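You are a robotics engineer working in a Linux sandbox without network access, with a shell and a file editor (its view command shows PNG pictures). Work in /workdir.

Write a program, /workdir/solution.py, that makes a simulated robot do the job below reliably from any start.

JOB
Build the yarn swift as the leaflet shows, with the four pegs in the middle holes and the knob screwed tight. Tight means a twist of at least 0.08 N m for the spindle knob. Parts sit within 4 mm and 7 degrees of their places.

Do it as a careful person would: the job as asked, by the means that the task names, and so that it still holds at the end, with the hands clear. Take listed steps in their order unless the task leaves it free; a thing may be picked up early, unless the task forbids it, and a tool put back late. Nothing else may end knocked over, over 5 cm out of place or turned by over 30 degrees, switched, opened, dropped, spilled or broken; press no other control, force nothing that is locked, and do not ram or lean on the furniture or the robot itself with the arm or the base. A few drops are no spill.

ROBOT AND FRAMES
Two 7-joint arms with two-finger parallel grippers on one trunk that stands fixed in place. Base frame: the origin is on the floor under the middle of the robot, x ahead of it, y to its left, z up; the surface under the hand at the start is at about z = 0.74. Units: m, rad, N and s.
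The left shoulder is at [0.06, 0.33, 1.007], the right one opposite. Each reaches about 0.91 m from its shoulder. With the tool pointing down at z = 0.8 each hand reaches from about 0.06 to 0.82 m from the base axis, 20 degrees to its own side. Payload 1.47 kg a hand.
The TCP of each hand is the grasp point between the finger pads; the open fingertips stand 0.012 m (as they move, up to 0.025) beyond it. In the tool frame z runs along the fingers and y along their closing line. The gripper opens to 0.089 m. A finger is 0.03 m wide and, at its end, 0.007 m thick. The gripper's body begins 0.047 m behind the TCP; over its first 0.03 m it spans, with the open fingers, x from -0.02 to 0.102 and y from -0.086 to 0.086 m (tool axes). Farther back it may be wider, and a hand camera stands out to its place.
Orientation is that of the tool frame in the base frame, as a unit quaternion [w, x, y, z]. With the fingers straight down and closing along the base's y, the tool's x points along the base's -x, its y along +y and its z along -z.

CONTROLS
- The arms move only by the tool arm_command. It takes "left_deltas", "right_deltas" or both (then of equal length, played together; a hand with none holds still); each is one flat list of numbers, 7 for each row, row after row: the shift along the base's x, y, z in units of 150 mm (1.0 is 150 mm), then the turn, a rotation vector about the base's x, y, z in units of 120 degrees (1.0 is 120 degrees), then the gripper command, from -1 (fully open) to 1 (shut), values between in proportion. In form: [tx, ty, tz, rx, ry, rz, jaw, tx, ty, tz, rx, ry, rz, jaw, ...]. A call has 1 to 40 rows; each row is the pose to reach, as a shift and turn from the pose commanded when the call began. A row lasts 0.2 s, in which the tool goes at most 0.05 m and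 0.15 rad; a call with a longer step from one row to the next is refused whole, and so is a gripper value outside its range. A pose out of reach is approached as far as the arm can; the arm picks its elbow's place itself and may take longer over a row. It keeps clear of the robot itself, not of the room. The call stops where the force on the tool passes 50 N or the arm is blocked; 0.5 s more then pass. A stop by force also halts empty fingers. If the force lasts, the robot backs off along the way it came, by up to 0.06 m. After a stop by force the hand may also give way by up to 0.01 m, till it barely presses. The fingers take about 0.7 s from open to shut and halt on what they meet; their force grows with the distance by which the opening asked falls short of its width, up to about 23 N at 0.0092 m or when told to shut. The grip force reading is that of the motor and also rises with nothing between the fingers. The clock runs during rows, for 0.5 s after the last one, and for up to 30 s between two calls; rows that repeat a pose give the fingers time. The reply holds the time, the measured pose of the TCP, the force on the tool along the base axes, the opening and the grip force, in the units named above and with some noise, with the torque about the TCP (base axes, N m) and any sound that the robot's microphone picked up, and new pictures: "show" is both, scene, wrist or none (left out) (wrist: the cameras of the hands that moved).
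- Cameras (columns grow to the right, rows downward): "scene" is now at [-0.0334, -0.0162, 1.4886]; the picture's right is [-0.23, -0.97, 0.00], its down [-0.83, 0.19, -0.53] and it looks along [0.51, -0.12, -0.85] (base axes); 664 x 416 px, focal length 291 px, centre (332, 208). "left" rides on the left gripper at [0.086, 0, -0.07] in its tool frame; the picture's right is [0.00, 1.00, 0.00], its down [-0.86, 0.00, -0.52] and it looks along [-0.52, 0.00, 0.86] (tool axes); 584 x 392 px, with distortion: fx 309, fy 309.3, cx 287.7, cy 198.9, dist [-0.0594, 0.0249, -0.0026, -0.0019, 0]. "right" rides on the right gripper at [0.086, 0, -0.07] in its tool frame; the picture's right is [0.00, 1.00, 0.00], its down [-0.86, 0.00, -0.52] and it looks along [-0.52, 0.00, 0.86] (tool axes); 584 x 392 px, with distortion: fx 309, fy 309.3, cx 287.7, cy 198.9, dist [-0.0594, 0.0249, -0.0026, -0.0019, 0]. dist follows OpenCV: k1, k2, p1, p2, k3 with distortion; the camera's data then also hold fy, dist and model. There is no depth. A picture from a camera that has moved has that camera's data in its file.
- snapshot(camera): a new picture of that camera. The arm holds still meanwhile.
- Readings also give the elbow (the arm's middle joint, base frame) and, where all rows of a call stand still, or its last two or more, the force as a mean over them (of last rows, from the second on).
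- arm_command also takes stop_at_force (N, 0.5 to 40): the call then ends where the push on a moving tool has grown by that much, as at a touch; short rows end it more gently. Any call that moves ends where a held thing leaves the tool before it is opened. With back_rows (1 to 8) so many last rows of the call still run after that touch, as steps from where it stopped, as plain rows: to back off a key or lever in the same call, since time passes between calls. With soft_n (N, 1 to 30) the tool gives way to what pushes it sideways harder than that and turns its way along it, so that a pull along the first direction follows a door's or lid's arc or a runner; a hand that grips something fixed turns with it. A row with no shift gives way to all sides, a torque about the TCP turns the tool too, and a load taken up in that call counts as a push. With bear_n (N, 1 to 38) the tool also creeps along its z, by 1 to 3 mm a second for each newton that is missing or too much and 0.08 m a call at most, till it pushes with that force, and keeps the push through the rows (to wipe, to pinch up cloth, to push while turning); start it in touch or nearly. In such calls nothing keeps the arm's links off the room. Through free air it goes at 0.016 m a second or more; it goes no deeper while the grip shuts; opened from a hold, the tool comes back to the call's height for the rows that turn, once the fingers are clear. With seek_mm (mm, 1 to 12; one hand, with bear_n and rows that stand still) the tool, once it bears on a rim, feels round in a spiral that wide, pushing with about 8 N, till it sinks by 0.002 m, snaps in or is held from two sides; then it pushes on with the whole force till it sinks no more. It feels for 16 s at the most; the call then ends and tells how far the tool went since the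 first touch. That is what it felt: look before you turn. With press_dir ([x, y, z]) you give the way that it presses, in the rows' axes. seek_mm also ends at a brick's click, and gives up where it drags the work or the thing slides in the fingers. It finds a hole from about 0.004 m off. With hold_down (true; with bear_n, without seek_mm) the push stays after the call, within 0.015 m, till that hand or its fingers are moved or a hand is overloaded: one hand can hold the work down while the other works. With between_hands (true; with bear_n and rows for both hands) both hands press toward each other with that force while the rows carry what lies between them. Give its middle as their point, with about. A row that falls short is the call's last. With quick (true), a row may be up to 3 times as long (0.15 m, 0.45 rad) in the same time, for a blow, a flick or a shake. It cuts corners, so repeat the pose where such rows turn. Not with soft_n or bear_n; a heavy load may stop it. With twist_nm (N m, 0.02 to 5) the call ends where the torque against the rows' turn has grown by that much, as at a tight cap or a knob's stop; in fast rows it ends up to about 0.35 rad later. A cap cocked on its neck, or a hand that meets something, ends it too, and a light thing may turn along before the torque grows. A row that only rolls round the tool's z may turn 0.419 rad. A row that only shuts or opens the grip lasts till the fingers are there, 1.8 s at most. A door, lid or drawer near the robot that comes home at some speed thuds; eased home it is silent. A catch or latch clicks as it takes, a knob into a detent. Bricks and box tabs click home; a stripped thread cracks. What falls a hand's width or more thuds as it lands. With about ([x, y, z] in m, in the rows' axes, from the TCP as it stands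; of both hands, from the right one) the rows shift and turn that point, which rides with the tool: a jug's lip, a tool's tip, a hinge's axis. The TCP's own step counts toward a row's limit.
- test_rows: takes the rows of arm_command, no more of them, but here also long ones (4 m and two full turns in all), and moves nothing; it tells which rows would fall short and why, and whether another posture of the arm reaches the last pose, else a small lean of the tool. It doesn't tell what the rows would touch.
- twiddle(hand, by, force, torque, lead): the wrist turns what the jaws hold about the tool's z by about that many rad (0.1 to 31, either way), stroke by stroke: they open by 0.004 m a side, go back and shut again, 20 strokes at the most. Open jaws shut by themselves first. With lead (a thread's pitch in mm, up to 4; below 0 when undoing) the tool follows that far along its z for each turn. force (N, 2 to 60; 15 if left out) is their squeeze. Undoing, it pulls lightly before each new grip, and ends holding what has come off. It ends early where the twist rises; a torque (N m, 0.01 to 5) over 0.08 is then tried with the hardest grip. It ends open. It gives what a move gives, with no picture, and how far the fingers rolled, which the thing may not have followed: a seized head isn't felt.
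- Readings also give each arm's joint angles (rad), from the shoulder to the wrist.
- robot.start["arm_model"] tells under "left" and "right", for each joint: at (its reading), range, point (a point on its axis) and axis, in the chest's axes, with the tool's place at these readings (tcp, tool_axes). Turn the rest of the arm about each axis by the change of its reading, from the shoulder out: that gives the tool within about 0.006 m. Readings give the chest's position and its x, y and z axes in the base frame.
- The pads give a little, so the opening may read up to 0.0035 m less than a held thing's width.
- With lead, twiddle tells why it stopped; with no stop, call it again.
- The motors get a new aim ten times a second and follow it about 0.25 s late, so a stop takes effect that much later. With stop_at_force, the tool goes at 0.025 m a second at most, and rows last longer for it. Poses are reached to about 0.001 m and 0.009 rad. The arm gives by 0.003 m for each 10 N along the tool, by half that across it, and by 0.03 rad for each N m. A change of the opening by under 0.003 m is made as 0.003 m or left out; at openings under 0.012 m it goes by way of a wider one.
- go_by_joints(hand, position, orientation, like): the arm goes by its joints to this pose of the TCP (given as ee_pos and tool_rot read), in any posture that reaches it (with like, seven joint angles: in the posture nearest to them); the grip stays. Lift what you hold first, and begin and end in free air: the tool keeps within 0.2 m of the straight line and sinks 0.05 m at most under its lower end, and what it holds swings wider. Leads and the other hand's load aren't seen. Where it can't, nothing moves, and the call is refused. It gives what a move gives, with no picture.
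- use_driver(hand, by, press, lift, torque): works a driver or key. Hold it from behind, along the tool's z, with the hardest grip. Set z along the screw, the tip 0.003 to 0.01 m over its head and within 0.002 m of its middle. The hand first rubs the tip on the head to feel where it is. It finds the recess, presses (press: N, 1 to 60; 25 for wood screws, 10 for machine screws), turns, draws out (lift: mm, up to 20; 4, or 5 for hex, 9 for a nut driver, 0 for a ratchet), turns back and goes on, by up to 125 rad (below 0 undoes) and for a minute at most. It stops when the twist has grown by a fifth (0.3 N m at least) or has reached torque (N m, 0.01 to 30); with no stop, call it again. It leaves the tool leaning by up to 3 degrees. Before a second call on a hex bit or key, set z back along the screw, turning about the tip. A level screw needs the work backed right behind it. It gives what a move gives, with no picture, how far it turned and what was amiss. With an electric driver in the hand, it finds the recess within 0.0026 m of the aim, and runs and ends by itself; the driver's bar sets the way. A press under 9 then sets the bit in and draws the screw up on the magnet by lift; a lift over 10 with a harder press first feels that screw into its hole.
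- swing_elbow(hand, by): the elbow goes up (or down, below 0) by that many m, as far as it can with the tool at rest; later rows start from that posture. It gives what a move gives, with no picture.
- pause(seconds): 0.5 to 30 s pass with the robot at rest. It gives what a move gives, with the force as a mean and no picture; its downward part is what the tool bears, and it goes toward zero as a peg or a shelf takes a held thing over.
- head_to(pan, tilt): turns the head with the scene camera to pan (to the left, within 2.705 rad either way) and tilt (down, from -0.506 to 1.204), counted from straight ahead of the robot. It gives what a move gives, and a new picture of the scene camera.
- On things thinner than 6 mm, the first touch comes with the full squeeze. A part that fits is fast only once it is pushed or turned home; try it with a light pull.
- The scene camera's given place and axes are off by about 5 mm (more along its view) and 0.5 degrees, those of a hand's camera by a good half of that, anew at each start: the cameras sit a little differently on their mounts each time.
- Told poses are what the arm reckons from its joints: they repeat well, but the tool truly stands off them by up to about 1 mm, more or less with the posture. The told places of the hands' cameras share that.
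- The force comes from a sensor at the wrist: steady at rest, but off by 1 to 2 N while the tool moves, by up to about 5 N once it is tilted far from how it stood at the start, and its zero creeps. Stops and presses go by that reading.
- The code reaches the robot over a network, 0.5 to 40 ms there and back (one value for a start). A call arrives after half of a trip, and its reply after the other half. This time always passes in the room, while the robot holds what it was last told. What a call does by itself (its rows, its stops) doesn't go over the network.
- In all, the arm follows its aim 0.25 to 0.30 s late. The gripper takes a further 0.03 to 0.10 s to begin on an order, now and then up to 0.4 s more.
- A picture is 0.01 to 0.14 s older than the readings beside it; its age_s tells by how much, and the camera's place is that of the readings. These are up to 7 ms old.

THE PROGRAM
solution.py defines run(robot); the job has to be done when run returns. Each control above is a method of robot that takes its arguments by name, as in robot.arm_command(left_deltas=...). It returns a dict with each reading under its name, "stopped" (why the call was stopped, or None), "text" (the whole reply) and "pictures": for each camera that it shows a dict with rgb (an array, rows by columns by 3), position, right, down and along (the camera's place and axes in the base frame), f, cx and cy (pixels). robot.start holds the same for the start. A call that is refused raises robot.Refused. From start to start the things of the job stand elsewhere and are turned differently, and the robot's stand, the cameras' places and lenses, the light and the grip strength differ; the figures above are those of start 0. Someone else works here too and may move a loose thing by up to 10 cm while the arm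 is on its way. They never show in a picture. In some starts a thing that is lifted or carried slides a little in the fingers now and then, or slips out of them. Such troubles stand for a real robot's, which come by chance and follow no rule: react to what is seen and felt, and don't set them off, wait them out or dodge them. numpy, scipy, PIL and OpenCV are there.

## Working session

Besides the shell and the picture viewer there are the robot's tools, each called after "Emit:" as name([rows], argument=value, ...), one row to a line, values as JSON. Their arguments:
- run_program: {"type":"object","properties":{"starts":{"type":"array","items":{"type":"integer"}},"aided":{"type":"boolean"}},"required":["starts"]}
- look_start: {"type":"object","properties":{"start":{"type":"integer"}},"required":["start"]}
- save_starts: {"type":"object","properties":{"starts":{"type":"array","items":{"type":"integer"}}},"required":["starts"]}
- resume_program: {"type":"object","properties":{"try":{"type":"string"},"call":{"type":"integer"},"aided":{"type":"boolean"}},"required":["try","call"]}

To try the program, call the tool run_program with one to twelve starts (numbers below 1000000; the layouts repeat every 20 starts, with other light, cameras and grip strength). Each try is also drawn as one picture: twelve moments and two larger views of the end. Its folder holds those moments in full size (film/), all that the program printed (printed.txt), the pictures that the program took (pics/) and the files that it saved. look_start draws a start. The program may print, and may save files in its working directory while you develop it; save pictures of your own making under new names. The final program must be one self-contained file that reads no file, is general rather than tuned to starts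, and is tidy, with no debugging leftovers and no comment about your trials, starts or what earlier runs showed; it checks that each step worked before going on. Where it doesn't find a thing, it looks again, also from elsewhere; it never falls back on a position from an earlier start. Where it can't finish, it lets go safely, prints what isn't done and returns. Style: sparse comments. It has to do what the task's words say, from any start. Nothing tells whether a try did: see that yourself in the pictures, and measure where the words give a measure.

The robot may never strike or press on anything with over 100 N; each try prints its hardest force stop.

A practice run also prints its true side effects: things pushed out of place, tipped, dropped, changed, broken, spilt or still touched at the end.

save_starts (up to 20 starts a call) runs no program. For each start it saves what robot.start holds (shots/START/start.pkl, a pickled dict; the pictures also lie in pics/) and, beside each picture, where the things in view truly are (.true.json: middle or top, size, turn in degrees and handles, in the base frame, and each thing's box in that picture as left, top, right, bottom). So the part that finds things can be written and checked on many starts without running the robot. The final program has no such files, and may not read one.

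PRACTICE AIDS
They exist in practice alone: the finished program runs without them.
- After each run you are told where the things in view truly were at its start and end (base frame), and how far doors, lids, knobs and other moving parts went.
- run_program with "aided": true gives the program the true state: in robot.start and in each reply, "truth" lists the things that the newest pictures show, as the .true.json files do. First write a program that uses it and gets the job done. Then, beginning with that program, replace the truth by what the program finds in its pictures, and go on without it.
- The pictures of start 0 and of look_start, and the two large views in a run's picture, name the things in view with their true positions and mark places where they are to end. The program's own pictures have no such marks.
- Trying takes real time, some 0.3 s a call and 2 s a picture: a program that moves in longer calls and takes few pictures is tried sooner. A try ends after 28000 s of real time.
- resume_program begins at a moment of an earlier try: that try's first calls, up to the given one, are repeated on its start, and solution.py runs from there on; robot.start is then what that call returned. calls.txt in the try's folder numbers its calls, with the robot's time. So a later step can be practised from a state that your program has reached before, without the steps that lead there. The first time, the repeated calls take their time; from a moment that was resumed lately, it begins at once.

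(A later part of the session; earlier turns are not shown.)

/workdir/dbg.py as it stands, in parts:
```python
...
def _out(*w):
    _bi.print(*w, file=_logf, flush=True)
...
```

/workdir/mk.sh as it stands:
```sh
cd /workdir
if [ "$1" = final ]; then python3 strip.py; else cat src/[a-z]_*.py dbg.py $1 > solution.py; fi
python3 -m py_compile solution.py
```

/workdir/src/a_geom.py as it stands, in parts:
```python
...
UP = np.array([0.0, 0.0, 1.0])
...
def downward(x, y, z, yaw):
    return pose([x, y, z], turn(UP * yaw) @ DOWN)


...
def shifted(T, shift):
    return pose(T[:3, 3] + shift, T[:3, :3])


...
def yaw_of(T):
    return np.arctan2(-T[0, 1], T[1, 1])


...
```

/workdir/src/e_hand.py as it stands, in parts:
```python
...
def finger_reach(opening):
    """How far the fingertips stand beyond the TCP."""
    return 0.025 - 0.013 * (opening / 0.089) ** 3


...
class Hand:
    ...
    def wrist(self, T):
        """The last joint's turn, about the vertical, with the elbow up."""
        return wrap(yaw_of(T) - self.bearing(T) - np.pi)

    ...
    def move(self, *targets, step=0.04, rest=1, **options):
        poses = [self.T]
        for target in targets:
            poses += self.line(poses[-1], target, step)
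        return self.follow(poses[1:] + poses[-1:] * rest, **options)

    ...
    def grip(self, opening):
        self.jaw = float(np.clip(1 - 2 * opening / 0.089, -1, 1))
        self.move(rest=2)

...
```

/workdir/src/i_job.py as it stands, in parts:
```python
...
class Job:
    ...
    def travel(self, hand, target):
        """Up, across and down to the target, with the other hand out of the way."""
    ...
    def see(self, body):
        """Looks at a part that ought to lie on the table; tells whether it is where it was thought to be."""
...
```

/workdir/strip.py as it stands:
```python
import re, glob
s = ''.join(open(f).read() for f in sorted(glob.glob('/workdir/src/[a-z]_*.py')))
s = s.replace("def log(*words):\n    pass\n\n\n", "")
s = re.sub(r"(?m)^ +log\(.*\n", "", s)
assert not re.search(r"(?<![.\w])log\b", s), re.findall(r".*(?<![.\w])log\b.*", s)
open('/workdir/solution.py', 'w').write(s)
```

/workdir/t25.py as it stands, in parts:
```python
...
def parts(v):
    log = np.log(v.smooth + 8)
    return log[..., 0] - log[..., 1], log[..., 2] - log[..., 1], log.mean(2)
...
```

Emit:
run_program(starts=[120,121,122,125,127,128,129,130,131,132,133,134])

```text
start 120: the program ran to its end; ended at 669 s after 396 calls; force stops 0; side effects: none; picture: runs/034_start120/film.png
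truly, at the start (base frame, m): spindle foot middle [0.343, -0.015, 0.772], turned -15.0 degrees; cross foot middle [0.438, -0.274, 0.749], turned 23.0 degrees; spacer ring middle [0.284, -0.358, 0.75], turned -82.0 degrees; swift arm middle [0.4, 0.077, 0.748], turned 3.0 degrees; swift arm middle [0.407, 0.173, 0.748], turned 3.0 degrees; yarn peg middle [0.467, -0.385, 0.792], turned -81.0 degrees; yarn peg middle [0.476, -0.441, 0.792], turned -81.0 degrees; yarn peg middle [0.523, -0.377, 0.792], turned -81.0 degrees; yarn peg middle [0.532, -0.432, 0.792], turned -81.0 degrees; spindle knob middle [0.353, -0.403, 0.751], turned 127.0 degrees; leaflet middle [0.686, -0.146, 0.873], turned -88.0 degrees; pen blank middle [0.373, -0.527, 0.762], turned -90.0 degrees; pen blank middle [0.373, -0.583, 0.762], turned -90.0 degrees; pen rest middle [0.404, -0.555, 0.75], turned -90.0 degrees; peg holder middle [0.499, -0.409, 0.751], turned -81.0 degrees; pen block middle [0.434, -0.725, 0.759], turned -90.0 degrees
truly, at the end (base frame, m): spindle foot middle [0.39, -0.055, 0.772], turned -46.0 degrees; cross foot middle [0.391, -0.055, 0.749], turned 46.0 degrees; spacer ring middle [0.391, -0.055, 0.768], turned -67.0 degrees; swift arm middle [0.39, -0.055, 0.786], turned -43.0 degrees; swift arm middle [0.39, -0.055, 0.786], turned 46.0 degrees; yarn peg middle [0.471, -0.13, 0.824], turned -58.0 degrees; yarn peg middle [0.467, 0.023, 0.824], turned -14.0 degrees; yarn peg middle [0.31, 0.02, 0.824], turned -28.0 degrees; yarn peg middle [0.314, -0.134, 0.824], turned -29.0 degrees; spindle knob middle [0.39, -0.055, 0.806], turned 113.0 degrees; pen blank middle [0.373, -0.527, 0.762], turned -90.0 degrees; pen blank middle [0.373, -0.583, 0.762], turned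 -90.0 degrees; pen rest middle [0.404, -0.555, 0.75], turned -90.0 degrees; peg holder middle [0.499, -0.409, 0.751], turned -81.0 degrees; end knob middle [0.304, -0.695, 0.747], turned -90.0 degrees; pen block middle [0.434, -0.725, 0.759], turned -90.0 degrees
#396 The yarn swift is built.

start 121: the program ran to its end; ended at 616 s after 359 calls; force stops 0; side effects: none; picture: runs/034_start121/film.png
truly, at the start (base frame, m): 
truly, at the end (base frame, m): spindle foot middle [0.515, -0.034, 0.772], turned 163.0 degrees; cross foot middle [0.515, -0.033, 0.749], turned 73.0 degrees; spacer ring middle [0.515, -0.034, 0.768], turned 107.0 degrees; swift arm middle [0.515, -0.034, 0.786], turned -18.0 degrees; swift arm middle [0.515, -0.034, 0.786], turned -107.0 degrees; yarn peg middle [0.411, 0.0, 0.824], turned -48.0 degrees; yarn peg middle [0.62, -0.068, 0.824], turned -79.0 degrees; yarn peg middle [0.483, -0.138, 0.824], turned -62.0 degrees; yarn peg middle [0.548, 0.071, 0.824], turned -63.0 degrees; spindle knob middle [0.515, -0.034, 0.806], turned -2.0 degrees; pen blank middle [0.523, -0.383, 0.762], turned -90.0 degrees; pen block middle [0.584, -0.525, 0.759], turned -90.0 degrees; pen blank middle [0.523, -0.327, 0.762], turned -90.0 degrees; pen rest middle [0.554, -0.355, 0.75], turned -90.0 degrees
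#359 The yarn swift is built.

start 122: the program ran to its end; ended at 649 s after 377 calls; force stops 0; side effects: none; picture: runs/034_start122/film.png
truly, at the start (base frame, m): spindle foot middle [0.592, 0.22, 0.772], turned 144.0 degrees; cross foot middle [0.496, -0.085, 0.749], turned -6.0 degrees; spacer ring middle [0.546, -0.171, 0.75], turned 118.0 degrees; swift arm middle [0.409, 0.148, 0.748], turned 102.0 degrees; swift arm middle [0.565, 0.365, 0.748], turned -4.0 degrees; yarn peg middle [0.645, -0.118, 0.792], turned -91.0 degrees; yarn peg middle [0.644, -0.174, 0.792], turned -91.0 degrees; yarn peg middle [0.701, -0.119, 0.792], turned -91.0 degrees; yarn peg middle [0.7, -0.175, 0.792], turned -91.0 degrees; spindle knob middle [0.424, -0.214, 0.751], turned 85.0 degrees; pen blank middle [0.523, -0.327, 0.762], turned -90.0 degrees; pen blank middle [0.523, -0.383, 0.762], turned -90.0 degrees; pen rest middle [0.554, -0.355, 0.75], turned -90.0 degrees; peg holder middle [0.672, -0.147, 0.751], turned -91.0 degrees; pen block middle [0.584, -0.525, 0.759], turned -90.0 degrees; end knob middle [0.454, -0.495, 0.747], turned -90.0 degrees
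truly, at the end (base frame, m): spindle foot middle [0.522, -0.016, 0.772], turned 175.0 degrees; cross foot middle [0.522, -0.016, 0.749], turned 85.0 degrees; spacer ring middle [0.522, -0.017, 0.768], turned 128.0 degrees; swift arm middle [0.521, -0.017, 0.786], turned -8.0 degrees; swift arm middle [0.522, -0.017, 0.786], turned -98.0 degrees; yarn peg middle [0.536, 0.092, 0.824], turned -68.0 degrees; yarn peg middle [0.507, -0.126, 0.824], turned -67.0 degrees; yarn peg middle [0.63, -0.031, 0.824], turned -83.0 degrees; yarn peg middle [0.413, -0.002, 0.824], turned -53.0 degrees; spindle knob middle [0.522, -0.016, 0.806], turned 115.0 degrees; pen blank middle [0.523, -0.383, 0.762], turned -90.0 degrees; pen block middle [0.584, -0.525, 0.759], turned -90.0 degrees; pen blank middle [0.523, -0.327, 0.762], turned -90.0 degrees; pen rest middle [0.554, -0.355, 0.75], turned -90.0 degrees
#377 The yarn swift is built.

start 125: the program ran to its end; ended at 294 s after 153 calls; force stops 0; side effects: none; picture: runs/034_start125/film.png
truly, at the start (base frame, m): spindle foot middle [0.432, 0.005, 0.772], turned 162.0 degrees; cross foot middle [0.432, -0.136, 0.749], turned -5.0 degrees; spacer ring middle [0.475, -0.295, 0.75], turned -103.0 degrees; swift arm middle [0.49, 0.139, 0.748], turned 6.0 degrees; swift arm middle [0.501, 0.27, 0.748], turned 7.0 degrees; yarn peg middle [0.56, -0.284, 0.792], turned -79.0 degrees; yarn peg middle [0.571, -0.339, 0.792], turned -79.0 degrees; yarn peg middle [0.615, -0.274, 0.792], turned -79.0 degrees; yarn peg middle [0.626, -0.329, 0.792], turned -79.0 degrees; spindle knob middle [0.342, -0.377, 0.751], turned 57.0 degrees; pen blank middle [0.473, -0.427, 0.762], turned -90.0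 degrees; peg holder middle [0.593, -0.307, 0.751], turned -79.0 degrees; pen blank middle [0.473, -0.483, 0.762], turned -90.0 degrees; pen rest middle [0.504, -0.455, 0.75], turned -90.0 degrees; end knob middle [0.404, -0.595, 0.747], turned -90.0 degrees; leaflet middle [0.777, -0.006, 0.873], turned -90.0 degrees
truly, at the end (base frame, m): spindle foot middle [0.473, -0.01, 0.772], turned 140.0 degrees; cross foot middle [0.472, -0.011, 0.749], turned 50.0 degrees; spacer ring middle [0.473, -0.01, 0.768], turned -114.0 degrees; swift arm middle [0.443, 0.221, 0.748], turned 5.0 degrees; swift arm middle [0.501, 0.27, 0.748], turned 7.0 degrees; yarn peg middle [0.56, -0.284, 0.792], turned -79.0 degrees; yarn peg middle [0.571, -0.339, 0.792], turned -79.0 degrees; yarn peg middle [0.615, -0.274, 0.792], turned -79.0 degrees; yarn peg middle [0.626, -0.329, 0.792], turned -79.0 degrees; spindle knob middle [0.342, -0.377, 0.751], turned 57.0 degrees; end knob middle [0.404, -0.595, 0.747], turned -90.0 degrees; pen blank middle [0.473, -0.483, 0.762], turned -90.0 degrees; pen blank middle [0.473, -0.427, 0.762], turned -90.0 degrees; end knob middle [0.404, -0.655, 0.747], turned -90.0 degrees; pen rest middle [0.504, -0.455, 0.75], turned -90.0 degrees; pen block middle [0.534, -0.625, 0.759], turned -90.0 degrees
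#101 put the lower arm on: the lower arm is not where it was
#116 put the lower arm on: no way to take the lower arm
#122 put the lower arm on: no way to take the lower arm
#128 put the lower arm on: no way to take the lower arm
#134 put the lower arm on: no way to take the lower arm
#141 put the lower arm on: no way to take the lower arm
#147 put the lower arm on: no way to take the lower arm
#153 put the lower arm on: no way to take the lower arm
#153 Not done: find the lower arm; put the lower arm on; put the upper arm on; put the knob on; screw the knob tight; set a peg; check the swift

start 127: the program ran to its end; ended at 1126 s after 545 calls; force stops 0; side effects: none; picture: runs/034_start127/film.png
truly, at the start (base frame, m): 
truly, at the end (base frame, m): spindle foot middle [0.401, 0.061, 0.772], turned 50.0 degrees; cross foot middle [0.401, 0.061, 0.749], turned -40.0 degrees; spacer ring middle [0.4, 0.061, 0.768], turned 64.0 degrees; swift arm middle [0.4, 0.061, 0.786], turned -130.0 degrees; swift arm middle [0.421, -0.141, 0.748], turned 15.0 degrees; yarn peg middle [0.487, -0.205, 0.792], turned -92.0 degrees; yarn peg middle [0.485, -0.261, 0.792], turned -92.0 degrees; yarn peg middle [0.543, -0.208, 0.792], turned -92.0 degrees; yarn peg middle [0.541, -0.264, 0.792], turned -92.0 degrees; spindle knob middle [0.382, -0.237, 0.751], turned -139.0 degrees; end knob middle [0.354, -0.545, 0.747], turned -90.0 degrees; pen blank middle [0.423, -0.433, 0.762], turned -90.0 degrees; end knob middle [0.354, -0.605, 0.747], turned -90.0 degrees; pen blank middle [0.423, -0.377, 0.762], turned -90.0 degrees; pen rest middle [0.454, -0.405, 0.75], turned -90.0 degrees; pen block middle [0.484, -0.575, 0.759], turned -90.0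 degrees
#99 put the lower arm on: the lower arm slipped out of the fingers
#119 put the lower arm on: the lower arm slipped out of the fingers
#135 put the lower arm on: the lower arm is not where it was
#201 put the upper arm on: the upper arm doesn't go home
#246 put the upper arm on: the upper arm doesn't go home
#292 put the upper arm on: the upper arm doesn't go home
#338 put the upper arm on: the upper arm doesn't go home
#383 put the upper arm on: the upper arm doesn't go home
#442 put the upper arm on: the upper arm doesn't go home
#491 put the upper arm on: the upper arm doesn't go home
#537 put the upper arm on: the upper arm doesn't go home
#545 Not done: put the upper arm on; put the knob on; screw the knob tight; set a peg; check the swift

start 128: the program ran to its end; ended at 694 s after 403 calls; force stops 0; side effects: none; picture: runs/034_start128/film.png
truly, at the start (base frame, m): spindle foot middle [0.658, -0.137, 0.772], turned 130.0 degrees; cross foot middle [0.541, -0.292, 0.749], turned 2.0 degrees; spacer ring middle [0.459, -0.389, 0.75], turned -4.0 degrees; swift arm middle [0.609, 0.041, 0.748], turned -174.0 degrees; swift arm middle [0.58, 0.148, 0.748], turned 3.0 degrees; yarn peg middle [0.588, -0.409, 0.792], turned -61.0 degrees; yarn peg middle [0.615, -0.458, 0.792], turned -61.0 degrees; yarn peg middle [0.637, -0.382, 0.792], turned -61.0 degrees; yarn peg middle [0.664, -0.431, 0.792], turned -61.0 degrees; spindle knob middle [0.521, -0.441, 0.751], turned -139.0 degrees; end knob middle [0.504, -0.695, 0.747], turned -90.0 degrees; end knob middle [0.504, -0.755, 0.747], turned -90.0 degrees
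truly, at the end (base frame, m): spindle foot middle [0.548, -0.095, 0.772], turned -136.0 degrees; cross foot middle [0.548, -0.095, 0.749], turned -46.0 degrees; spacer ring middle [0.548, -0.095, 0.768], turned -8.0 degrees; swift arm middle [0.548, -0.094, 0.786], turned -136.0 degrees; swift arm middle [0.548, -0.094, 0.786], turned -47.0 degrees; yarn peg middle [0.624, -0.175, 0.824], turned -31.0 degrees; yarn peg middle [0.473, -0.014, 0.824], turned -2.0 degrees; yarn peg middle [0.469, -0.171, 0.824], turned -31.0 degrees; yarn peg middle [0.627, -0.018, 0.824], turned -15.0 degrees; spindle knob middle [0.548, -0.095, 0.806], turned 39.0 degrees; pen blank middle [0.573, -0.527, 0.762], turned -90.0 degrees; end knob middle [0.504, -0.695, 0.747], turned -90.0 degrees; pen blank middle [0.573, -0.583, 0.762], turned -90.0 degrees; pen rest middle [0.604, -0.555, 0.75], turned -90.0 degrees; peg holder middle [0.626, -0.42, 0.751], turned -61.0 degrees
#403 The yarn swift is built.

start 129: the program ran to its end; ended at 645 s after 372 calls; force stops 0; side effects: none; picture: runs/034_start129/film.png
truly, at the start (base frame, m): spindle foot middle [0.335, 0.051, 0.772], turned 2.0 degrees; cross foot middle [0.355, -0.236, 0.749], turned 32.0 degrees; spacer ring middle [0.519, -0.353, 0.75], turned -159.0 degrees; swift arm middle [0.373, 0.145, 0.748], turned 5.0 degrees; swift arm middle [0.397, 0.226, 0.748], turned 6.0 degrees; yarn peg middle [0.495, -0.216, 0.792], turned -90.0 degrees; yarn peg middle [0.496, -0.272, 0.792], turned -90.0 degrees; yarn peg middle [0.551, -0.215, 0.792], turned -90.0 degrees; yarn peg middle [0.552, -0.271, 0.792], turned -90.0 degrees; spindle knob middle [0.255, -0.362, 0.751], turned 26.0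 degrees; pen blank middle [0.373, -0.427, 0.762], turned -90.0 degrees; pen blank middle [0.373, -0.483, 0.762], turned -90.0 degrees; pen rest middle [0.404, -0.455, 0.75], turned -90.0 degrees; peg holder middle [0.523, -0.244, 0.751], turned -90.0 degrees; leaflet middle [0.691, -0.001, 0.873], turned -88.0 degrees; pen block middle [0.434, -0.625, 0.759], turned -90.0 degrees
truly, at the end (base frame, m): spindle foot middle [0.353, 0.008, 0.772], turned -47.0 degrees; cross foot middle [0.353, 0.008, 0.749], turned 44.0 degrees; spacer ring middle [0.352, 0.008, 0.768], turned -56.0 degrees; swift arm middle [0.352, 0.008, 0.786], turned -47.0 degrees; swift arm middle [0.352, 0.008, 0.786], turned 42.0 degrees; yarn peg middle [0.278, 0.089, 0.824], turned -32.0 degrees; yarn peg middle [0.434, 0.082, 0.824], turned -48.0 degrees; yarn peg middle [0.271, -0.066, 0.824], turned -33.0 degrees; yarn peg middle [0.427, -0.073, 0.824], turned -62.0 degrees; spindle knob middle [0.353, 0.008, 0.806], turned 42.0 degrees; pen blank middle [0.373, -0.483, 0.762], turned -90.0 degrees; pen blank middle [0.373, -0.427, 0.762], turned -90.0 degrees; pen rest middle [0.404, -0.455, 0.75], turned -90.0 degrees; end knob middle [0.304, -0.595, 0.747], turned -90.0 degrees; end knob middle [0.304, -0.655, 0.747], turned -90.0 degrees; pen block middle [0.434, -0.625, 0.759], turned -90.0 degrees
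#372 The yarn swift is built.

start 130: the program ran to its end; ended at 640 s after 376 calls; force stops 0; side effects: none; picture: runs/034_start130/film.png
truly, at the start (base frame, m): 
truly, at the end (base frame, m): spindle foot middle [0.495, 0.002, 0.772], turned 3.0 degrees; cross foot middle [0.495, 0.002, 0.749], turned 95.0 degrees; spacer ring middle [0.495, 0.002, 0.768], turned -75.0 degrees; swift arm middle [0.495, 0.002, 0.786], turned -177.0 degrees; swift arm middle [0.495, 0.002, 0.786], turned -87.0 degrees; yarn peg middle [0.605, 0.007, 0.824], turned -56.0 degrees; yarn peg middle [0.489, 0.111, 0.824], turned -12.0 degrees; yarn peg middle [0.385, -0.004, 0.824], turned -43.0 degrees; yarn peg middle [0.501, -0.108, 0.824], turned -42.0 degrees; spindle knob middle [0.495, 0.002, 0.806], turned -141.0 degrees; end knob middle [0.404, -0.545, 0.747], turned -90.0 degrees; end knob middle [0.404, -0.605, 0.747], turned -90.0 degrees; pen blank middle [0.473, -0.433, 0.762], turned -90.0 degrees; pen blank middle [0.473, -0.377, 0.762], turned -90.0 degrees; pen rest middle [0.504, -0.405, 0.75], turned -90.0 degrees; pen block middle [0.534, -0.575, 0.759], turned -90.0 degrees
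#376 The yarn swift is built.

start 131: the program ran to its end; ended at 696 s after 396 calls; force stops 0; side effects: none; picture: runs/034_start131/film.png
truly, at the start (base frame, m): 
truly, at the end (base frame, m): spindle foot middle [0.481, 0.0, 0.772], turned 30.0 degrees; cross foot middle [0.481, -0.001, 0.749], turned -59.0 degrees; spacer ring middle [0.481, -0.001, 0.768], turned 4.0 degrees; swift arm middle [0.481, 0.0, 0.786], turned 30.0 degrees; swift arm middle [0.481, 0.0, 0.786], turned -59.0 degrees; yarn peg middle [0.537, -0.095, 0.824], turned -90.0 degrees; yarn peg middle [0.425, 0.095, 0.824], turned -89.0 degrees; yarn peg middle [0.575, 0.055, 0.824], turned -90.0 degrees; yarn peg middle [0.386, -0.056, 0.824], turned -89.0 degrees; spindle knob middle [0.481, 0.0, 0.806], turned 149.0 degrees; end knob middle [0.404, -0.545, 0.747], turned -90.0 degrees; end knob middle [0.404, -0.605, 0.747], turned -90.0 degrees; pen blank middle [0.473, -0.433, 0.762], turned -90.0 degrees; pen blank middle [0.473, -0.377, 0.762], turned -90.0 degrees; pen rest middle [0.504, -0.405, 0.75], turned -90.0 degrees; pen block middle [0.534, -0.575, 0.759], turned -90.0 degrees
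#396 The yarn swift is built.

start 132: the program ran to its end; ended at 650 s after 398 calls; force stops 0; side effects: none; picture: runs/034_start132/film.png
truly, at the start (base frame, m): 
truly, at the end (base frame, m): spindle foot middle [0.487, -0.067, 0.772], turned -59.0 degrees; cross foot middle [0.487, -0.067, 0.749], turned 32.0 degrees; spacer ring middle [0.487, -0.067, 0.768], turned -134.0 degrees; swift arm middle [0.487, -0.067, 0.786], turned -58.0 degrees; swift arm middle [0.487, -0.067, 0.786], turned 31.0 degrees; yarn peg middle [0.582, -0.01, 0.824], turned -74.0 degrees; yarn peg middle [0.429, 0.026, 0.824], turned -43.0 degrees; yarn peg middle [0.546, -0.16, 0.824], turned -88.0 degrees; yarn peg middle [0.393, -0.123, 0.824], turned -59.0 degrees; spindle knob middle [0.487, -0.067, 0.806], turned -76.0 degrees; end knob middle [0.454, -0.645, 0.747], turned -90.0 degrees; pen blank middle [0.523, -0.477, 0.762], turned -90.0 degrees; pen blank middle [0.523, -0.533, 0.762], turned -90.0 degrees; pen rest middle [0.554, -0.505, 0.75], turned -90.0 degrees; end knob middle [0.454, -0.705, 0.747], turned -90.0 degrees; pen block middle [0.584, -0.675, 0.759], turned -90.0 degrees
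#398 The yarn swift is built.

start 133: the program ran to its end; ended at 622 s after 372 calls; force stops 0; side effects: none; picture: runs/034_start133/film.png
truly, at the start (base frame, m): 
truly, at the end (base frame, m): spindle foot middle [0.399, 0.045, 0.772], turned -66.0 degrees; cross foot middle [0.399, 0.045, 0.749], turned 26.0 degrees; spacer ring middle [0.399, 0.045, 0.768], turned 152.0 degrees; swift arm middle [0.399, 0.045, 0.786], turned -67.0 degrees; swift arm middle [0.399, 0.045, 0.786], turned 23.0 degrees; yarn peg middle [0.297, 0.002, 0.824], turned -105.0 degrees; yarn peg middle [0.442, -0.056, 0.824], turned -67.0 degrees; yarn peg middle [0.356, 0.146, 0.824], turned -37.0 degrees; yarn peg middle [0.5, 0.087, 0.824], turned -67.0 degrees; spindle knob middle [0.399, 0.045, 0.806], turned -163.0 degrees; end knob middle [0.304, -0.495, 0.747], turned -90.0 degrees; end knob middle [0.304, -0.555, 0.747], turned -90.0 degrees; pen blank middle [0.373, -0.383, 0.762], turned -90.0 degrees; pen block middle [0.434, -0.525, 0.759], turned -90.0 degrees; pen blank middle [0.373, -0.327, 0.762], turned -90.0 degrees; pen rest middle [0.404, -0.355, 0.75], turned -90.0 degrees
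#372 The yarn swift is built.

start 134: the program ran to its end; ended at 590 s after 338 calls; force stops 0; side effects: none; picture: runs/034_start134/film.png
truly, at the start (base frame, m): 
truly, at the end (base frame, m): spindle foot middle [0.472, -0.02, 0.772], turned -98.0 degrees; cross foot middle [0.472, -0.02, 0.749], turned -8.0 degrees; spacer ring middle [0.472, -0.02, 0.768], turned 173.0 degrees; swift arm middle [0.472, -0.02, 0.786], turned -99.0 degrees; swift arm middle [0.472, -0.02, 0.786], turned 172.0 degrees; yarn peg middle [0.363, -0.005, 0.824], turned -38.0 degrees; yarn peg middle [0.455, -0.129, 0.824], turned -53.0 degrees; yarn peg middle [0.488, 0.088, 0.824], turned -39.0 degrees; yarn peg middle [0.581, -0.035, 0.824], turned -39.0 degrees; spindle knob middle [0.472, -0.02, 0.806], turned 97.0 degrees; pen blank middle [0.423, -0.483, 0.762], turned -90.0 degrees; end knob middle [0.354, -0.595, 0.747], turned -90.0 degrees; pen blank middle [0.423, -0.427, 0.762], turned -90.0 degrees; pen rest middle [0.454, -0.455, 0.75], turned -90.0 degrees; end knob middle [0.354, -0.655, 0.747], turned -90.0 degrees; pen block middle [0.484, -0.625, 0.759], turned -90.0 degrees
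#219 screw the knob tight: the swift is not where it was
#338 The yarn swift is built.
```

View /workdir/runs/034_start125/film.png

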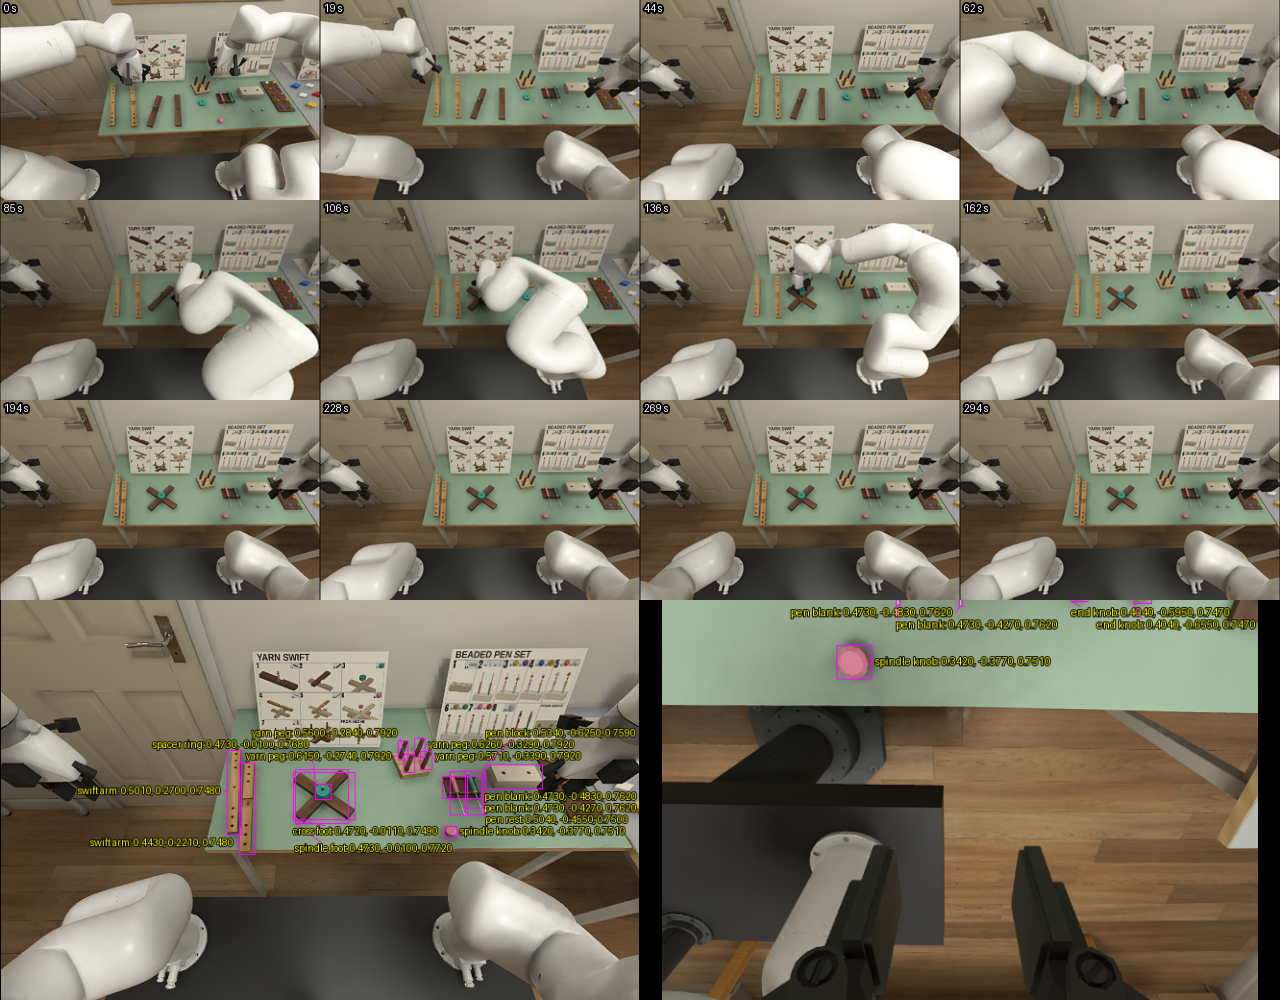

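View /workdir/runs/034_start127/film.png

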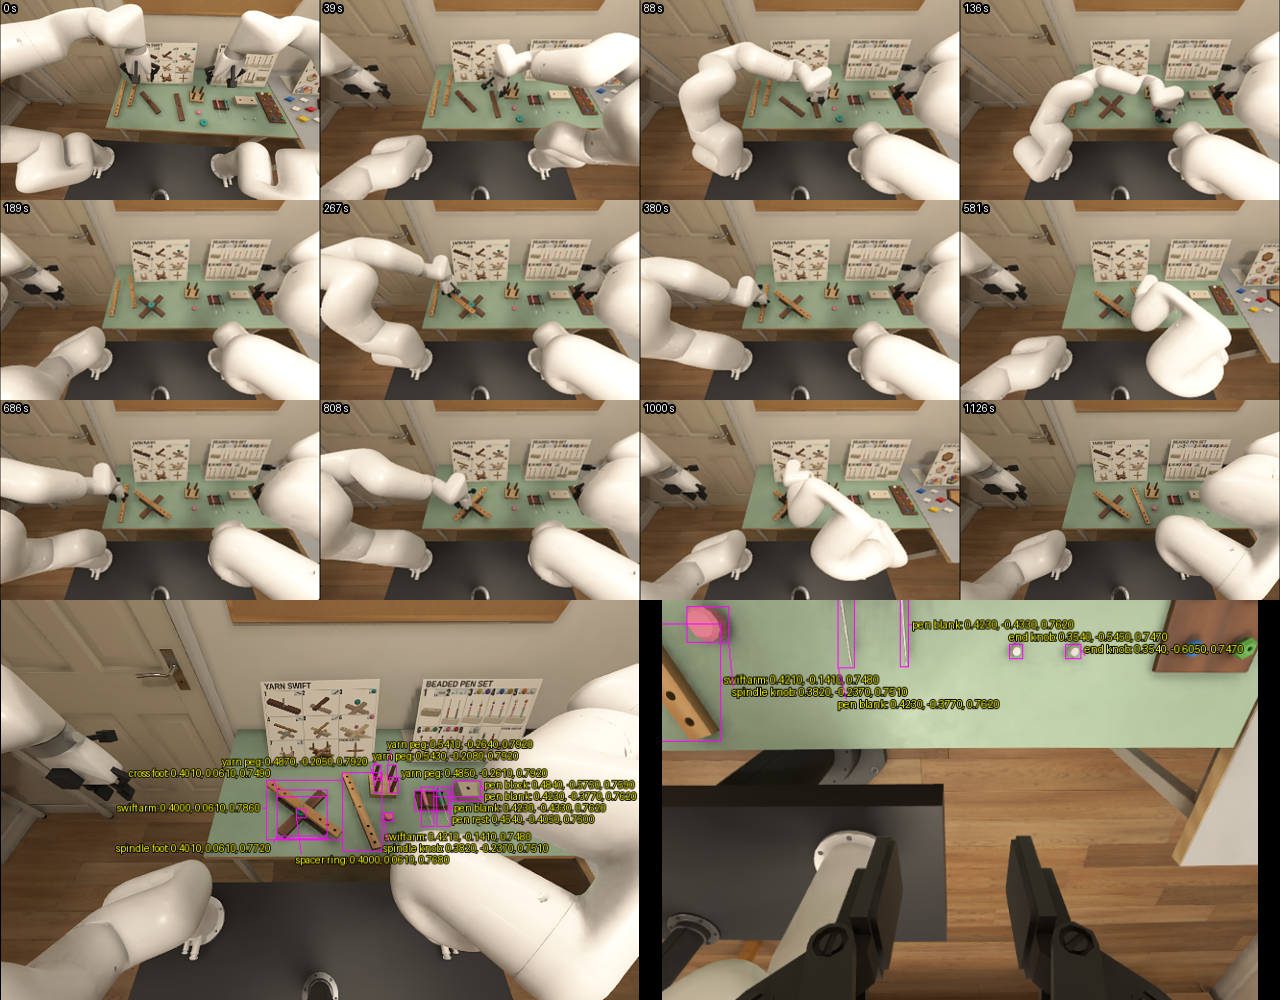

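```bash
cd /workdir; sed -n '/step put the lower arm on/,/#122/p' runs/034_start125/log.txt | cut -c1-150 | head -50; echo; echo =====; sed -n '/step put the lower arm on/,/#201/p' runs/034_start127/log.txt | cut -c1-150 | grep -v "track.* 0\.9" | head -90
```

```text
#88 157s step put the lower arm on
#88 157s plan lower arm 0.306 left [0.45 0.14 0.77] -3.034 0.0
   [65] track lower arm 0.97 [489.8 139.8 739.7] 6.1
   [66] track upper arm 0.96 [500.7 270.3 739.8] 6.5
   [67] track lower arm 0.97 [489.4 139.5 739.8] 6.1
   [68] track lower arm 0.00 [489.5 139.  739.8] 6.2
#97 171s plan lower arm 0.355 right [0.45 0.14 0.77] -3.035 0.001
   [69] track lower arm 0.00 [489.4 139.5 740. ] 6.1
   [70] track lower arm 0.27 [383.  214.9 739.1] 4.6
#101 PRINT put the lower arm on: the lower arm is not where it was
#101 181s step let go
#101 181s step find the lower arm
   [71] track spindle foot+2 0.97 [470.3 -11.3 738.7] 139.3
#103 184s sought 1 0.0 [489.41 139.51 740.  ] [ 0. -0.  1.]
   [72] track upper arm 0.95 [500.8 270.2 739.9] 6.5
#108 197s sought 1 1.245 [412.96 220.38 739.85] [ 0.01 -0.12  0.99]
   [73] track spindle foot+2 0.97 [473.  -11.8 738.5] 140.0
#110 201s sought 2 0.0 [412.96 220.38 739.85] [ 0.01 -0.12  0.99]
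   [74] track upper arm 0.97 [500.7 270.3 739.9] 6.5
#112 207s sought 1 1.639 [442.91 221.3  740.03] [ 0. -0.  1.]
   [75] track upper arm 0.96 [500.6 270.2 739.8] 6.5
#114 211s sought 2 1.638 [442.93 221.19 739.99] [-0.    0.01  1.  ]
#114 211s step map the free space
#116 216s head [ 0.1   0.52 -2.84] [0.24 0.16 0.27]
#116 216s step put the lower arm on
#116 216s make way None None
#116 PRINT put the lower arm on: no way to take the lower arm
#116 216s step let go
#116 216s step find the lower arm
   [76] track upper arm 0.96 [501.  270.1 739.8] 6.5
#118 219s sought 1 1.708 [443.22 221.07 739.9 ] [-0.  0.  1.]
   [77] track upper arm 0.96 [500.8 270.1 739.9] 6.5
   [78] track spindle foot+2 0.95 [472.7 -11.2 738.7] 140.0
#120 223s sought 2 1.638 [443.08 221.29 739.81] [ 0.   -0.01  1.  ]
#120 223s step map the free space
#122 228s head [ 0.8   0.91 -2.68] [0.27 0.11 0.29]
#122 228s step put the lower arm on
#122 228s make way None None
#128 240s step put the lower arm on
#128 240s make way None None
#128 PRINT put the lower arm on: no way to take the lower arm
#128 240s step let go
#128 240s step find the lower arm
   [82] track upper arm 0.96 [500.6 270.5 739.9] 6.5
#130 244s sought 1 1.685 [442.94 221.44 740.48] [-0.01  0.01  1.  ]
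   [83] track upper arm 0.96 [500.8 269.9 739.9] 6.5
   [84] track spindle foot+2 0.96 [472.8 -11.1 738.9] 140.0
#132 248s sought 2 1.62 [443.04 221.62 740.64] [-0.   -0.02  1.  ]
#132 248s step map the free space
#134 254s head [ 0.9   1.36 -2.69] [0.3  0.1  0.29]

=====
#86 156s step put the lower arm on
#86 156s plan lower arm 0.342 left [0.53 0.25 0.77] 3.123 0.0
   [72] track lower arm 0.84 [567.8 245.  740.2] -0.9
   [73] track lower arm 0.76 [567.2 244.6 740. ] -1.0
#98 173s hold lower arm 0.901 [38.41  0.43 27.94] [ 0.07  0.07 -0.01] 0.198
   !! 99 arm_command ['heard: thud', 'stopped in row 11 (left hand): the held thing left the tool; the commanded pose is now the measured one']
#99 PRINT put the lower arm on: the lower arm slipped out of the fingers
#99 176s step let go
#101 179s step find the lower arm
#103 181s sought 1 1.762 [544.6  213.91 740.25] [-0.01  0.    1.  ]
#105 185s sought 2 1.756 [544.26 214.13 739.73] [ 0. -0.  1.]
#105 185s step map the free space
#107 190s head [ 1.28 -1.59 -0.07] [ 0.22 -0.01 -0.08]
#107 190s step put the lower arm on
#107 190s plan lower arm 0.353 left [0.51 0.2  0.77] -2.898 0.0
   [83] track lower arm 0.87 [544.  213.6 764.8] 13.9
#118 204s hold lower arm 0.872 [38.02  0.16 27.47] [ 0.07  0.04 -0.05] 0.221
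   !! 119 arm_command ['stopped in row 11 (left hand): the held thing left the tool; the commanded pose is now the measured one']
#119 PRINT put the lower arm on: the lower arm slipped out of the fingers
#119 207s step let go
#121 210s step find the lower arm
   [85] track spindle foot+2 0.89 [400.7  59.4 739.5] 50.4
#123 213s sought 1 1.591 [432.57 154.8  752.02] [0.06 0.05 1.  ]
#125 217s sought 2 1.485 [432.58 154.79 752.06] [0.05 0.05 1.  ]
#125 217s step map the free space
#127 224s head [ 3.16 -1.79 -0.76] [ 0.21 -0.14 -0.08]
#127 224s step put the lower arm on
#127 224s plan lower arm 0.902 left [0.46 0.19 0.78] 0.849 0.075
   [87] track lower arm 0.69 [433.  154.8 752.6] -131.3
   [88] track lower arm 0.80 [435.2 158.1 740.2] -131.6
   [90] track lower arm 0.31 [436.4 160.9 740.2] -131.9
   [91] track lower arm 0.31 [436.5 161.1 740. ] -131.9
#132 232s plan lower arm 0.672 left [0.46 0.19 0.77] 0.845 0.0
   [92] track lower arm 0.49 [434.8 158.1 740.1] -131.7
   [93] track lower arm 0.51 [434.9 158.2 740. ] -131.7
#135 PRINT put the lower arm on: the lower arm is not where it was
#135 236s step let go
#135 236s step find the lower arm
   [95] track spindle foot+2 0.82 [401.   59.5 739.9] 50.2
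#137 241s sought 1 1.705 [430.23 157.03 752.16] [ 0.23 -0.11  0.97]
#139 245s sought 2 1.526 [432.01 155.42 752.1 ] [0.1  0.01 0.99]
#139 245s step map the free space
#141 251s head [ 4.14 -2.33 -1.12] [ 0.18 -0.21 -0.07]
#141 251s step put the lower arm on
#141 251s plan lower arm 0.911 left [0.48 0.2  0.77] 0.842 0.103
   [97] track lower arm 0.82 [433.  155.7 751. ] -131.6
   [99] track lower arm 0.67 [432.5 155.9 752.2] -131.6
   [100] track lower arm 0.68 [432.5 155.9 752.2] -131.6
   [101] track lower arm 0.57 [432.7 156.1 752.4] -131.6
   [102] track lower arm 0.59 [432.1 156.1 777. ] -131.7
   [103] track lower arm 0.61 [432.2 156.3 776.5] -131.7
#152 266s hold lower arm 0.586 [61.96  0.37 27.29] [ 0.11  0.44 -0.06] 0.537
   [104] track lower arm 0.54 [401.5  58.9 833.9] 50.1
   [105] track lower arm 0.54 [401.4  58.8 833.5] 50.1
#155 274s hold lower arm 0.54 [62.36  0.2  27.38] [ 0.2   0.52 -0.15] 0.493
#155 274s miss [ 1.71 -1.49 25.58] [ 0.28 -0.03 -0.26]
   [107] track lower arm 0.54 [399.6  60.6 808.4] 50.5
   [108] track lower arm 0.58 [399.4  60.4 807.9] 50.5
#157 276s hold lower arm 0.539 [62.25  0.62 27.49] [ 0.19  0.58 -0.14] 0.606
#157 276s miss [-0.28  0.38 -0.08] [0.19 0.09 0.17]
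#159 283s lowered 0.522
   [110] track spindle foot+2 0.86 [399.9  59.9 739.4] 50.1
   [111] track lower arm 0.68 [400.1  60.2 778.3] 50.5
#163 289s seated lower arm [0.31 0.17 0.82] 0.49 0.468
   [112] track knob 0.86 [ 382.9 -236.3  740.1] -0.0
#163 289s step put the upper arm on
#163 289s plan upper arm 0.338 left [0.44 0.33 0.77] -3.109 0.001
#174 301s hold upper arm 0.93 [38.76  0.12 27.74] [ 0.   -0.26  0.54] 0.152
#176 304s hold upper arm 0.93 [38.67  0.16 27.75] [-0.01 -0.19  0.52] 0.182
#176 304s miss [-1.15 -0.11 25.08] [-0.31  0.14 -0.02]
#178 306s hold upper arm 0.93 [38.73  0.13 27.65] [-0.03 -0.2   0.53] 0.177
   [121] track spindle foot+3 0.86 [400.   59.8 739.5] 50.4
#178 306s miss [1.07 0.28 0.08] [ 0.23 -0.29  0.05]
#180 311s lowered 8.636
#182 319s lowered 8.636
#184 328s lowered 8.436
#186 330s hold upper arm 0.93 [39.07  0.13 27.92] [-0.06 -0.23  0.47] 0.168
   [123] track spindle foot+3 0.84 [399.9  59.2 739.2] 50.4
#186 330s miss [-0.06  0.78  0.3 ] [-0.04  0.07  0.59]
#188 333s lowered 8.748
#190 341s lowered 8.648
#192 349s lowered 8.448
#194 350s hold upper arm 0.93 [38.52  0.3  27.68] [-0.07 -0.27  0.44] 0.144
   [125] track spindle foot+3 0.84 [399.4  59.  739.4] 50.5
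#194 350s miss [ 1.16  0.44 -0.16] [0.27 0.11 0.08]
#196 353s lowered 8.56
#198 362s lowered 8.56
#200 371s lowered 8.66
#201 PRINT put the upper arm on: the upper arm doesn't go home
```

```bash
cd /workdir && cat > x6.py <<'E'
_RESUME = ('015_start8', 65)
def build(self):
    sc = self.scene
    for name, push in (('lower arm', 3.0), ('upper arm', 6.0)):
        body = sc.parts[name]; hand = self.hands[0]
        self.see(body); T0 = body.T
        cands = [body.T @ downward(0, 0, 0.016 + finger_reach(0.05), a) for a in (np.pi / 2, -np.pi / 2)]
        T = min(cands, key=lambda T: abs(hand.wrist(T)))
        hand.grip(0.05)
        self.travel(hand, shifted(T, UP * 0.02))
        hand.move(shifted(T, -UP * 0.004), step=0.002, rest=0, stop_at_force=2)
        _out('touch', (hand.T[2, 3] - T[2, 3]) * 1000)
        d = T0[:3, 1] * np.sign(T0[1, 1]) * (0.03 if name == 'upper arm' else 0.02)
        hand.move(shifted(hand.T, d), step=0.004, bear_n=push)
        _out('after', (hand.T[:3, 3] - T[:3, 3]) * 1000)
        hand.move(shifted(hand.T, UP * 0.03), step=0.006)
        self.see(body)
        _out('moved', d * 1000, (body.T[:3, 3] - T0[:3, 3]) * 1000, np.degrees(yaw_of(body.T) - yaw_of(T0)))
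Job.build = build
E
sh mk.sh x6.py
```

```text
(no output)
```

Emit:
resume_program(try="015_start8", call=65)

```text
start 8: the program crashed; ended at 168 s after 20 calls; force stops 0; side effects: none; picture: runs/035_start8/film.png
truly, at the start (base frame, m): spindle foot middle [0.658, -0.136, 0.772], turned 130.0 degrees; cross foot middle [0.542, -0.291, 0.749], turned 2.0 degrees; spacer ring middle [0.459, -0.389, 0.75], turned -4.0 degrees; swift arm middle [0.609, 0.042, 0.748], turned -174.0 degrees; swift arm middle [0.58, 0.148, 0.748], turned 3.0 degrees; yarn peg middle [0.588, -0.409, 0.792], turned -61.0 degrees; yarn peg middle [0.615, -0.458, 0.792], turned -61.0 degrees; yarn peg middle [0.637, -0.382, 0.792], turned -61.0 degrees; yarn peg middle [0.664, -0.431, 0.792], turned -61.0 degrees; spindle knob middle [0.521, -0.441, 0.751], turned -139.0 degrees; pen blank middle [0.573, -0.527, 0.762], turned -90.0 degrees; pen blank middle [0.573, -0.583, 0.762], turned -90.0 degrees; pen rest middle [0.604, -0.555, 0.75], turned -90.0 degrees; peg holder middle [0.626, -0.42, 0.751], turned -61.0 degrees; end knob middle [0.504, -0.695, 0.747], turned -90.0 degrees; end knob middle [0.504, -0.755, 0.747], turned -90.0 degrees
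truly, at the end (base frame, m): 
Traceback (most recent call last):
  File "solution.py", line 2078, in run
    job.build()
    ~~~~~~~~~^^
  File "solution.py", line 2098, in build
    self.see(body)
    ~~~~~~~~^^^^^^
  File "solution.py", line 1533, in see
    raise Trouble(f'the {body.name} is not where it was')
<run_path>.Trouble: the upper arm is not where it was
```

```bash
cd /workdir && ls && wc -l src/*.py && cat x6.py && ls runs | tail -20 && cat runs/035_start8/log.txt | cut -c1-220 | tail -60
```

```text
__pycache__
base.py
bench.py
dbg.py
dev.py
e1.py
e10.py
e11.py
e12.py
e13.py
e14.py
e2.py
e3.py
e4.py
e5.py
e6.py
e7.py
e8.py
e9.py
ed.py
inj.py
lg.sh
mk.sh
mont.py
off.py
offjob.py
pics
plot.py
runs
shots
solution.py
sp.py
src
src_012
src_013
src_027
src_031
src_034
src_pre1
src_pre3
start0
strip.py
t1.py
t10.py
t11.py
t12.py
t12b.py
t13.py
t14.py
t15.py
t16.py
t17.py
t18.py
t19.py
t2.py
t20.py
t21.py
t22.py
t23.py
t24.py
t25.py
t26.py
t27.py
t28.py
t29.py
t3.py
t30.py
t4.py
t5.py
t6.py
t7.py
t8.py
t9.py
unused.py
v
x1.py
x2.py
x3.py
x4.py
x5.py
x6.py
    88 src/a_geom.py
   153 src/b_shapes.py
   172 src/c_fit.py
   182 src/d_find.py
   173 src/e_hand.py
    88 src/f_room.py
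   295 src/g_scene.py
   300 src/h_plan.py
   545 src/i_job.py
  1996 total
_RESUME = ('015_start8', 65)
def build(self):
    sc = self.scene
    for name, push in (('lower arm', 3.0), ('upper arm', 6.0)):
        body = sc.parts[name]; hand = self.hands[0]
        self.see(body); T0 = body.T
        cands = [body.T @ downward(0, 0, 0.016 + finger_reach(0.05), a) for a in (np.pi / 2, -np.pi / 2)]
        T = min(cands, key=lambda T: abs(hand.wrist(T)))
        hand.grip(0.05)
        self.travel(hand, shifted(T, UP * 0.02))
        hand.move(shifted(T, -UP * 0.004), step=0.002, rest=0, stop_at_force=2)
        _out('touch', (hand.T[2, 3] - T[2, 3]) * 1000)
        d = T0[:3, 1] * np.sign(T0[1, 1]) * (0.03 if name == 'upper arm' else 0.02)
        hand.move(shifted(hand.T, d), step=0.004, bear_n=push)
        _out('after', (hand.T[:3, 3] - T[:3, 3]) * 1000)
        hand.move(shifted(hand.T, UP * 0.03), step=0.006)
        self.see(body)
        _out('moved', d * 1000, (body.T[:3, 3] - T0[:3, 3]) * 1000, np.degrees(yaw_of(body.T) - yaw_of(T0)))
Job.build = build
033_start116
033_start118
033_start119
033_start123
033_start124
033_start126
033_start135
034_start120
034_start121
034_start122
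034_start125
034_start127
034_start128
034_start129
034_start130
034_start131
034_start132
034_start133
034_start134
035_start8
   [1] track lower arm 0.95 [610.6  41.1 740.1] 5.9
   [2] track upper arm 0.96 [580.6 147.8 739.5] 2.5
   [3] track holder+4 0.83 [ 627.3 -420.9  740. ] 28.2
touch 0.6473361154425428
after [-0.93 19.25  0.55]
   [4] track lower arm 0.20 [610.8  40.4 740. ] 6.5
   [5] track lower arm 0.98 [608.7  59.6 739.8] 6.6
   [6] track upper arm 0.98 [581.2 148.1 739.2] 2.1
moved [-2.04 19.9   0.  ] [-1.86 18.58 -0.27] 0.6989313212045436
   [7] track upper arm 0.97 [580.8 147.7 739.9] 2.2
   [8] track lower arm 0.97 [608.1  59.5 740.1] 6.6
touch 0.862075083985725
after [ 0.55 28.79  0.56]
   [9] track upper arm 0.00 [576.1 146.6 740.3] 2.6
   [10] track upper arm 0.53 [549.9 175.5 739.7] 2.6
wall 46 s, cpu 3 s
```

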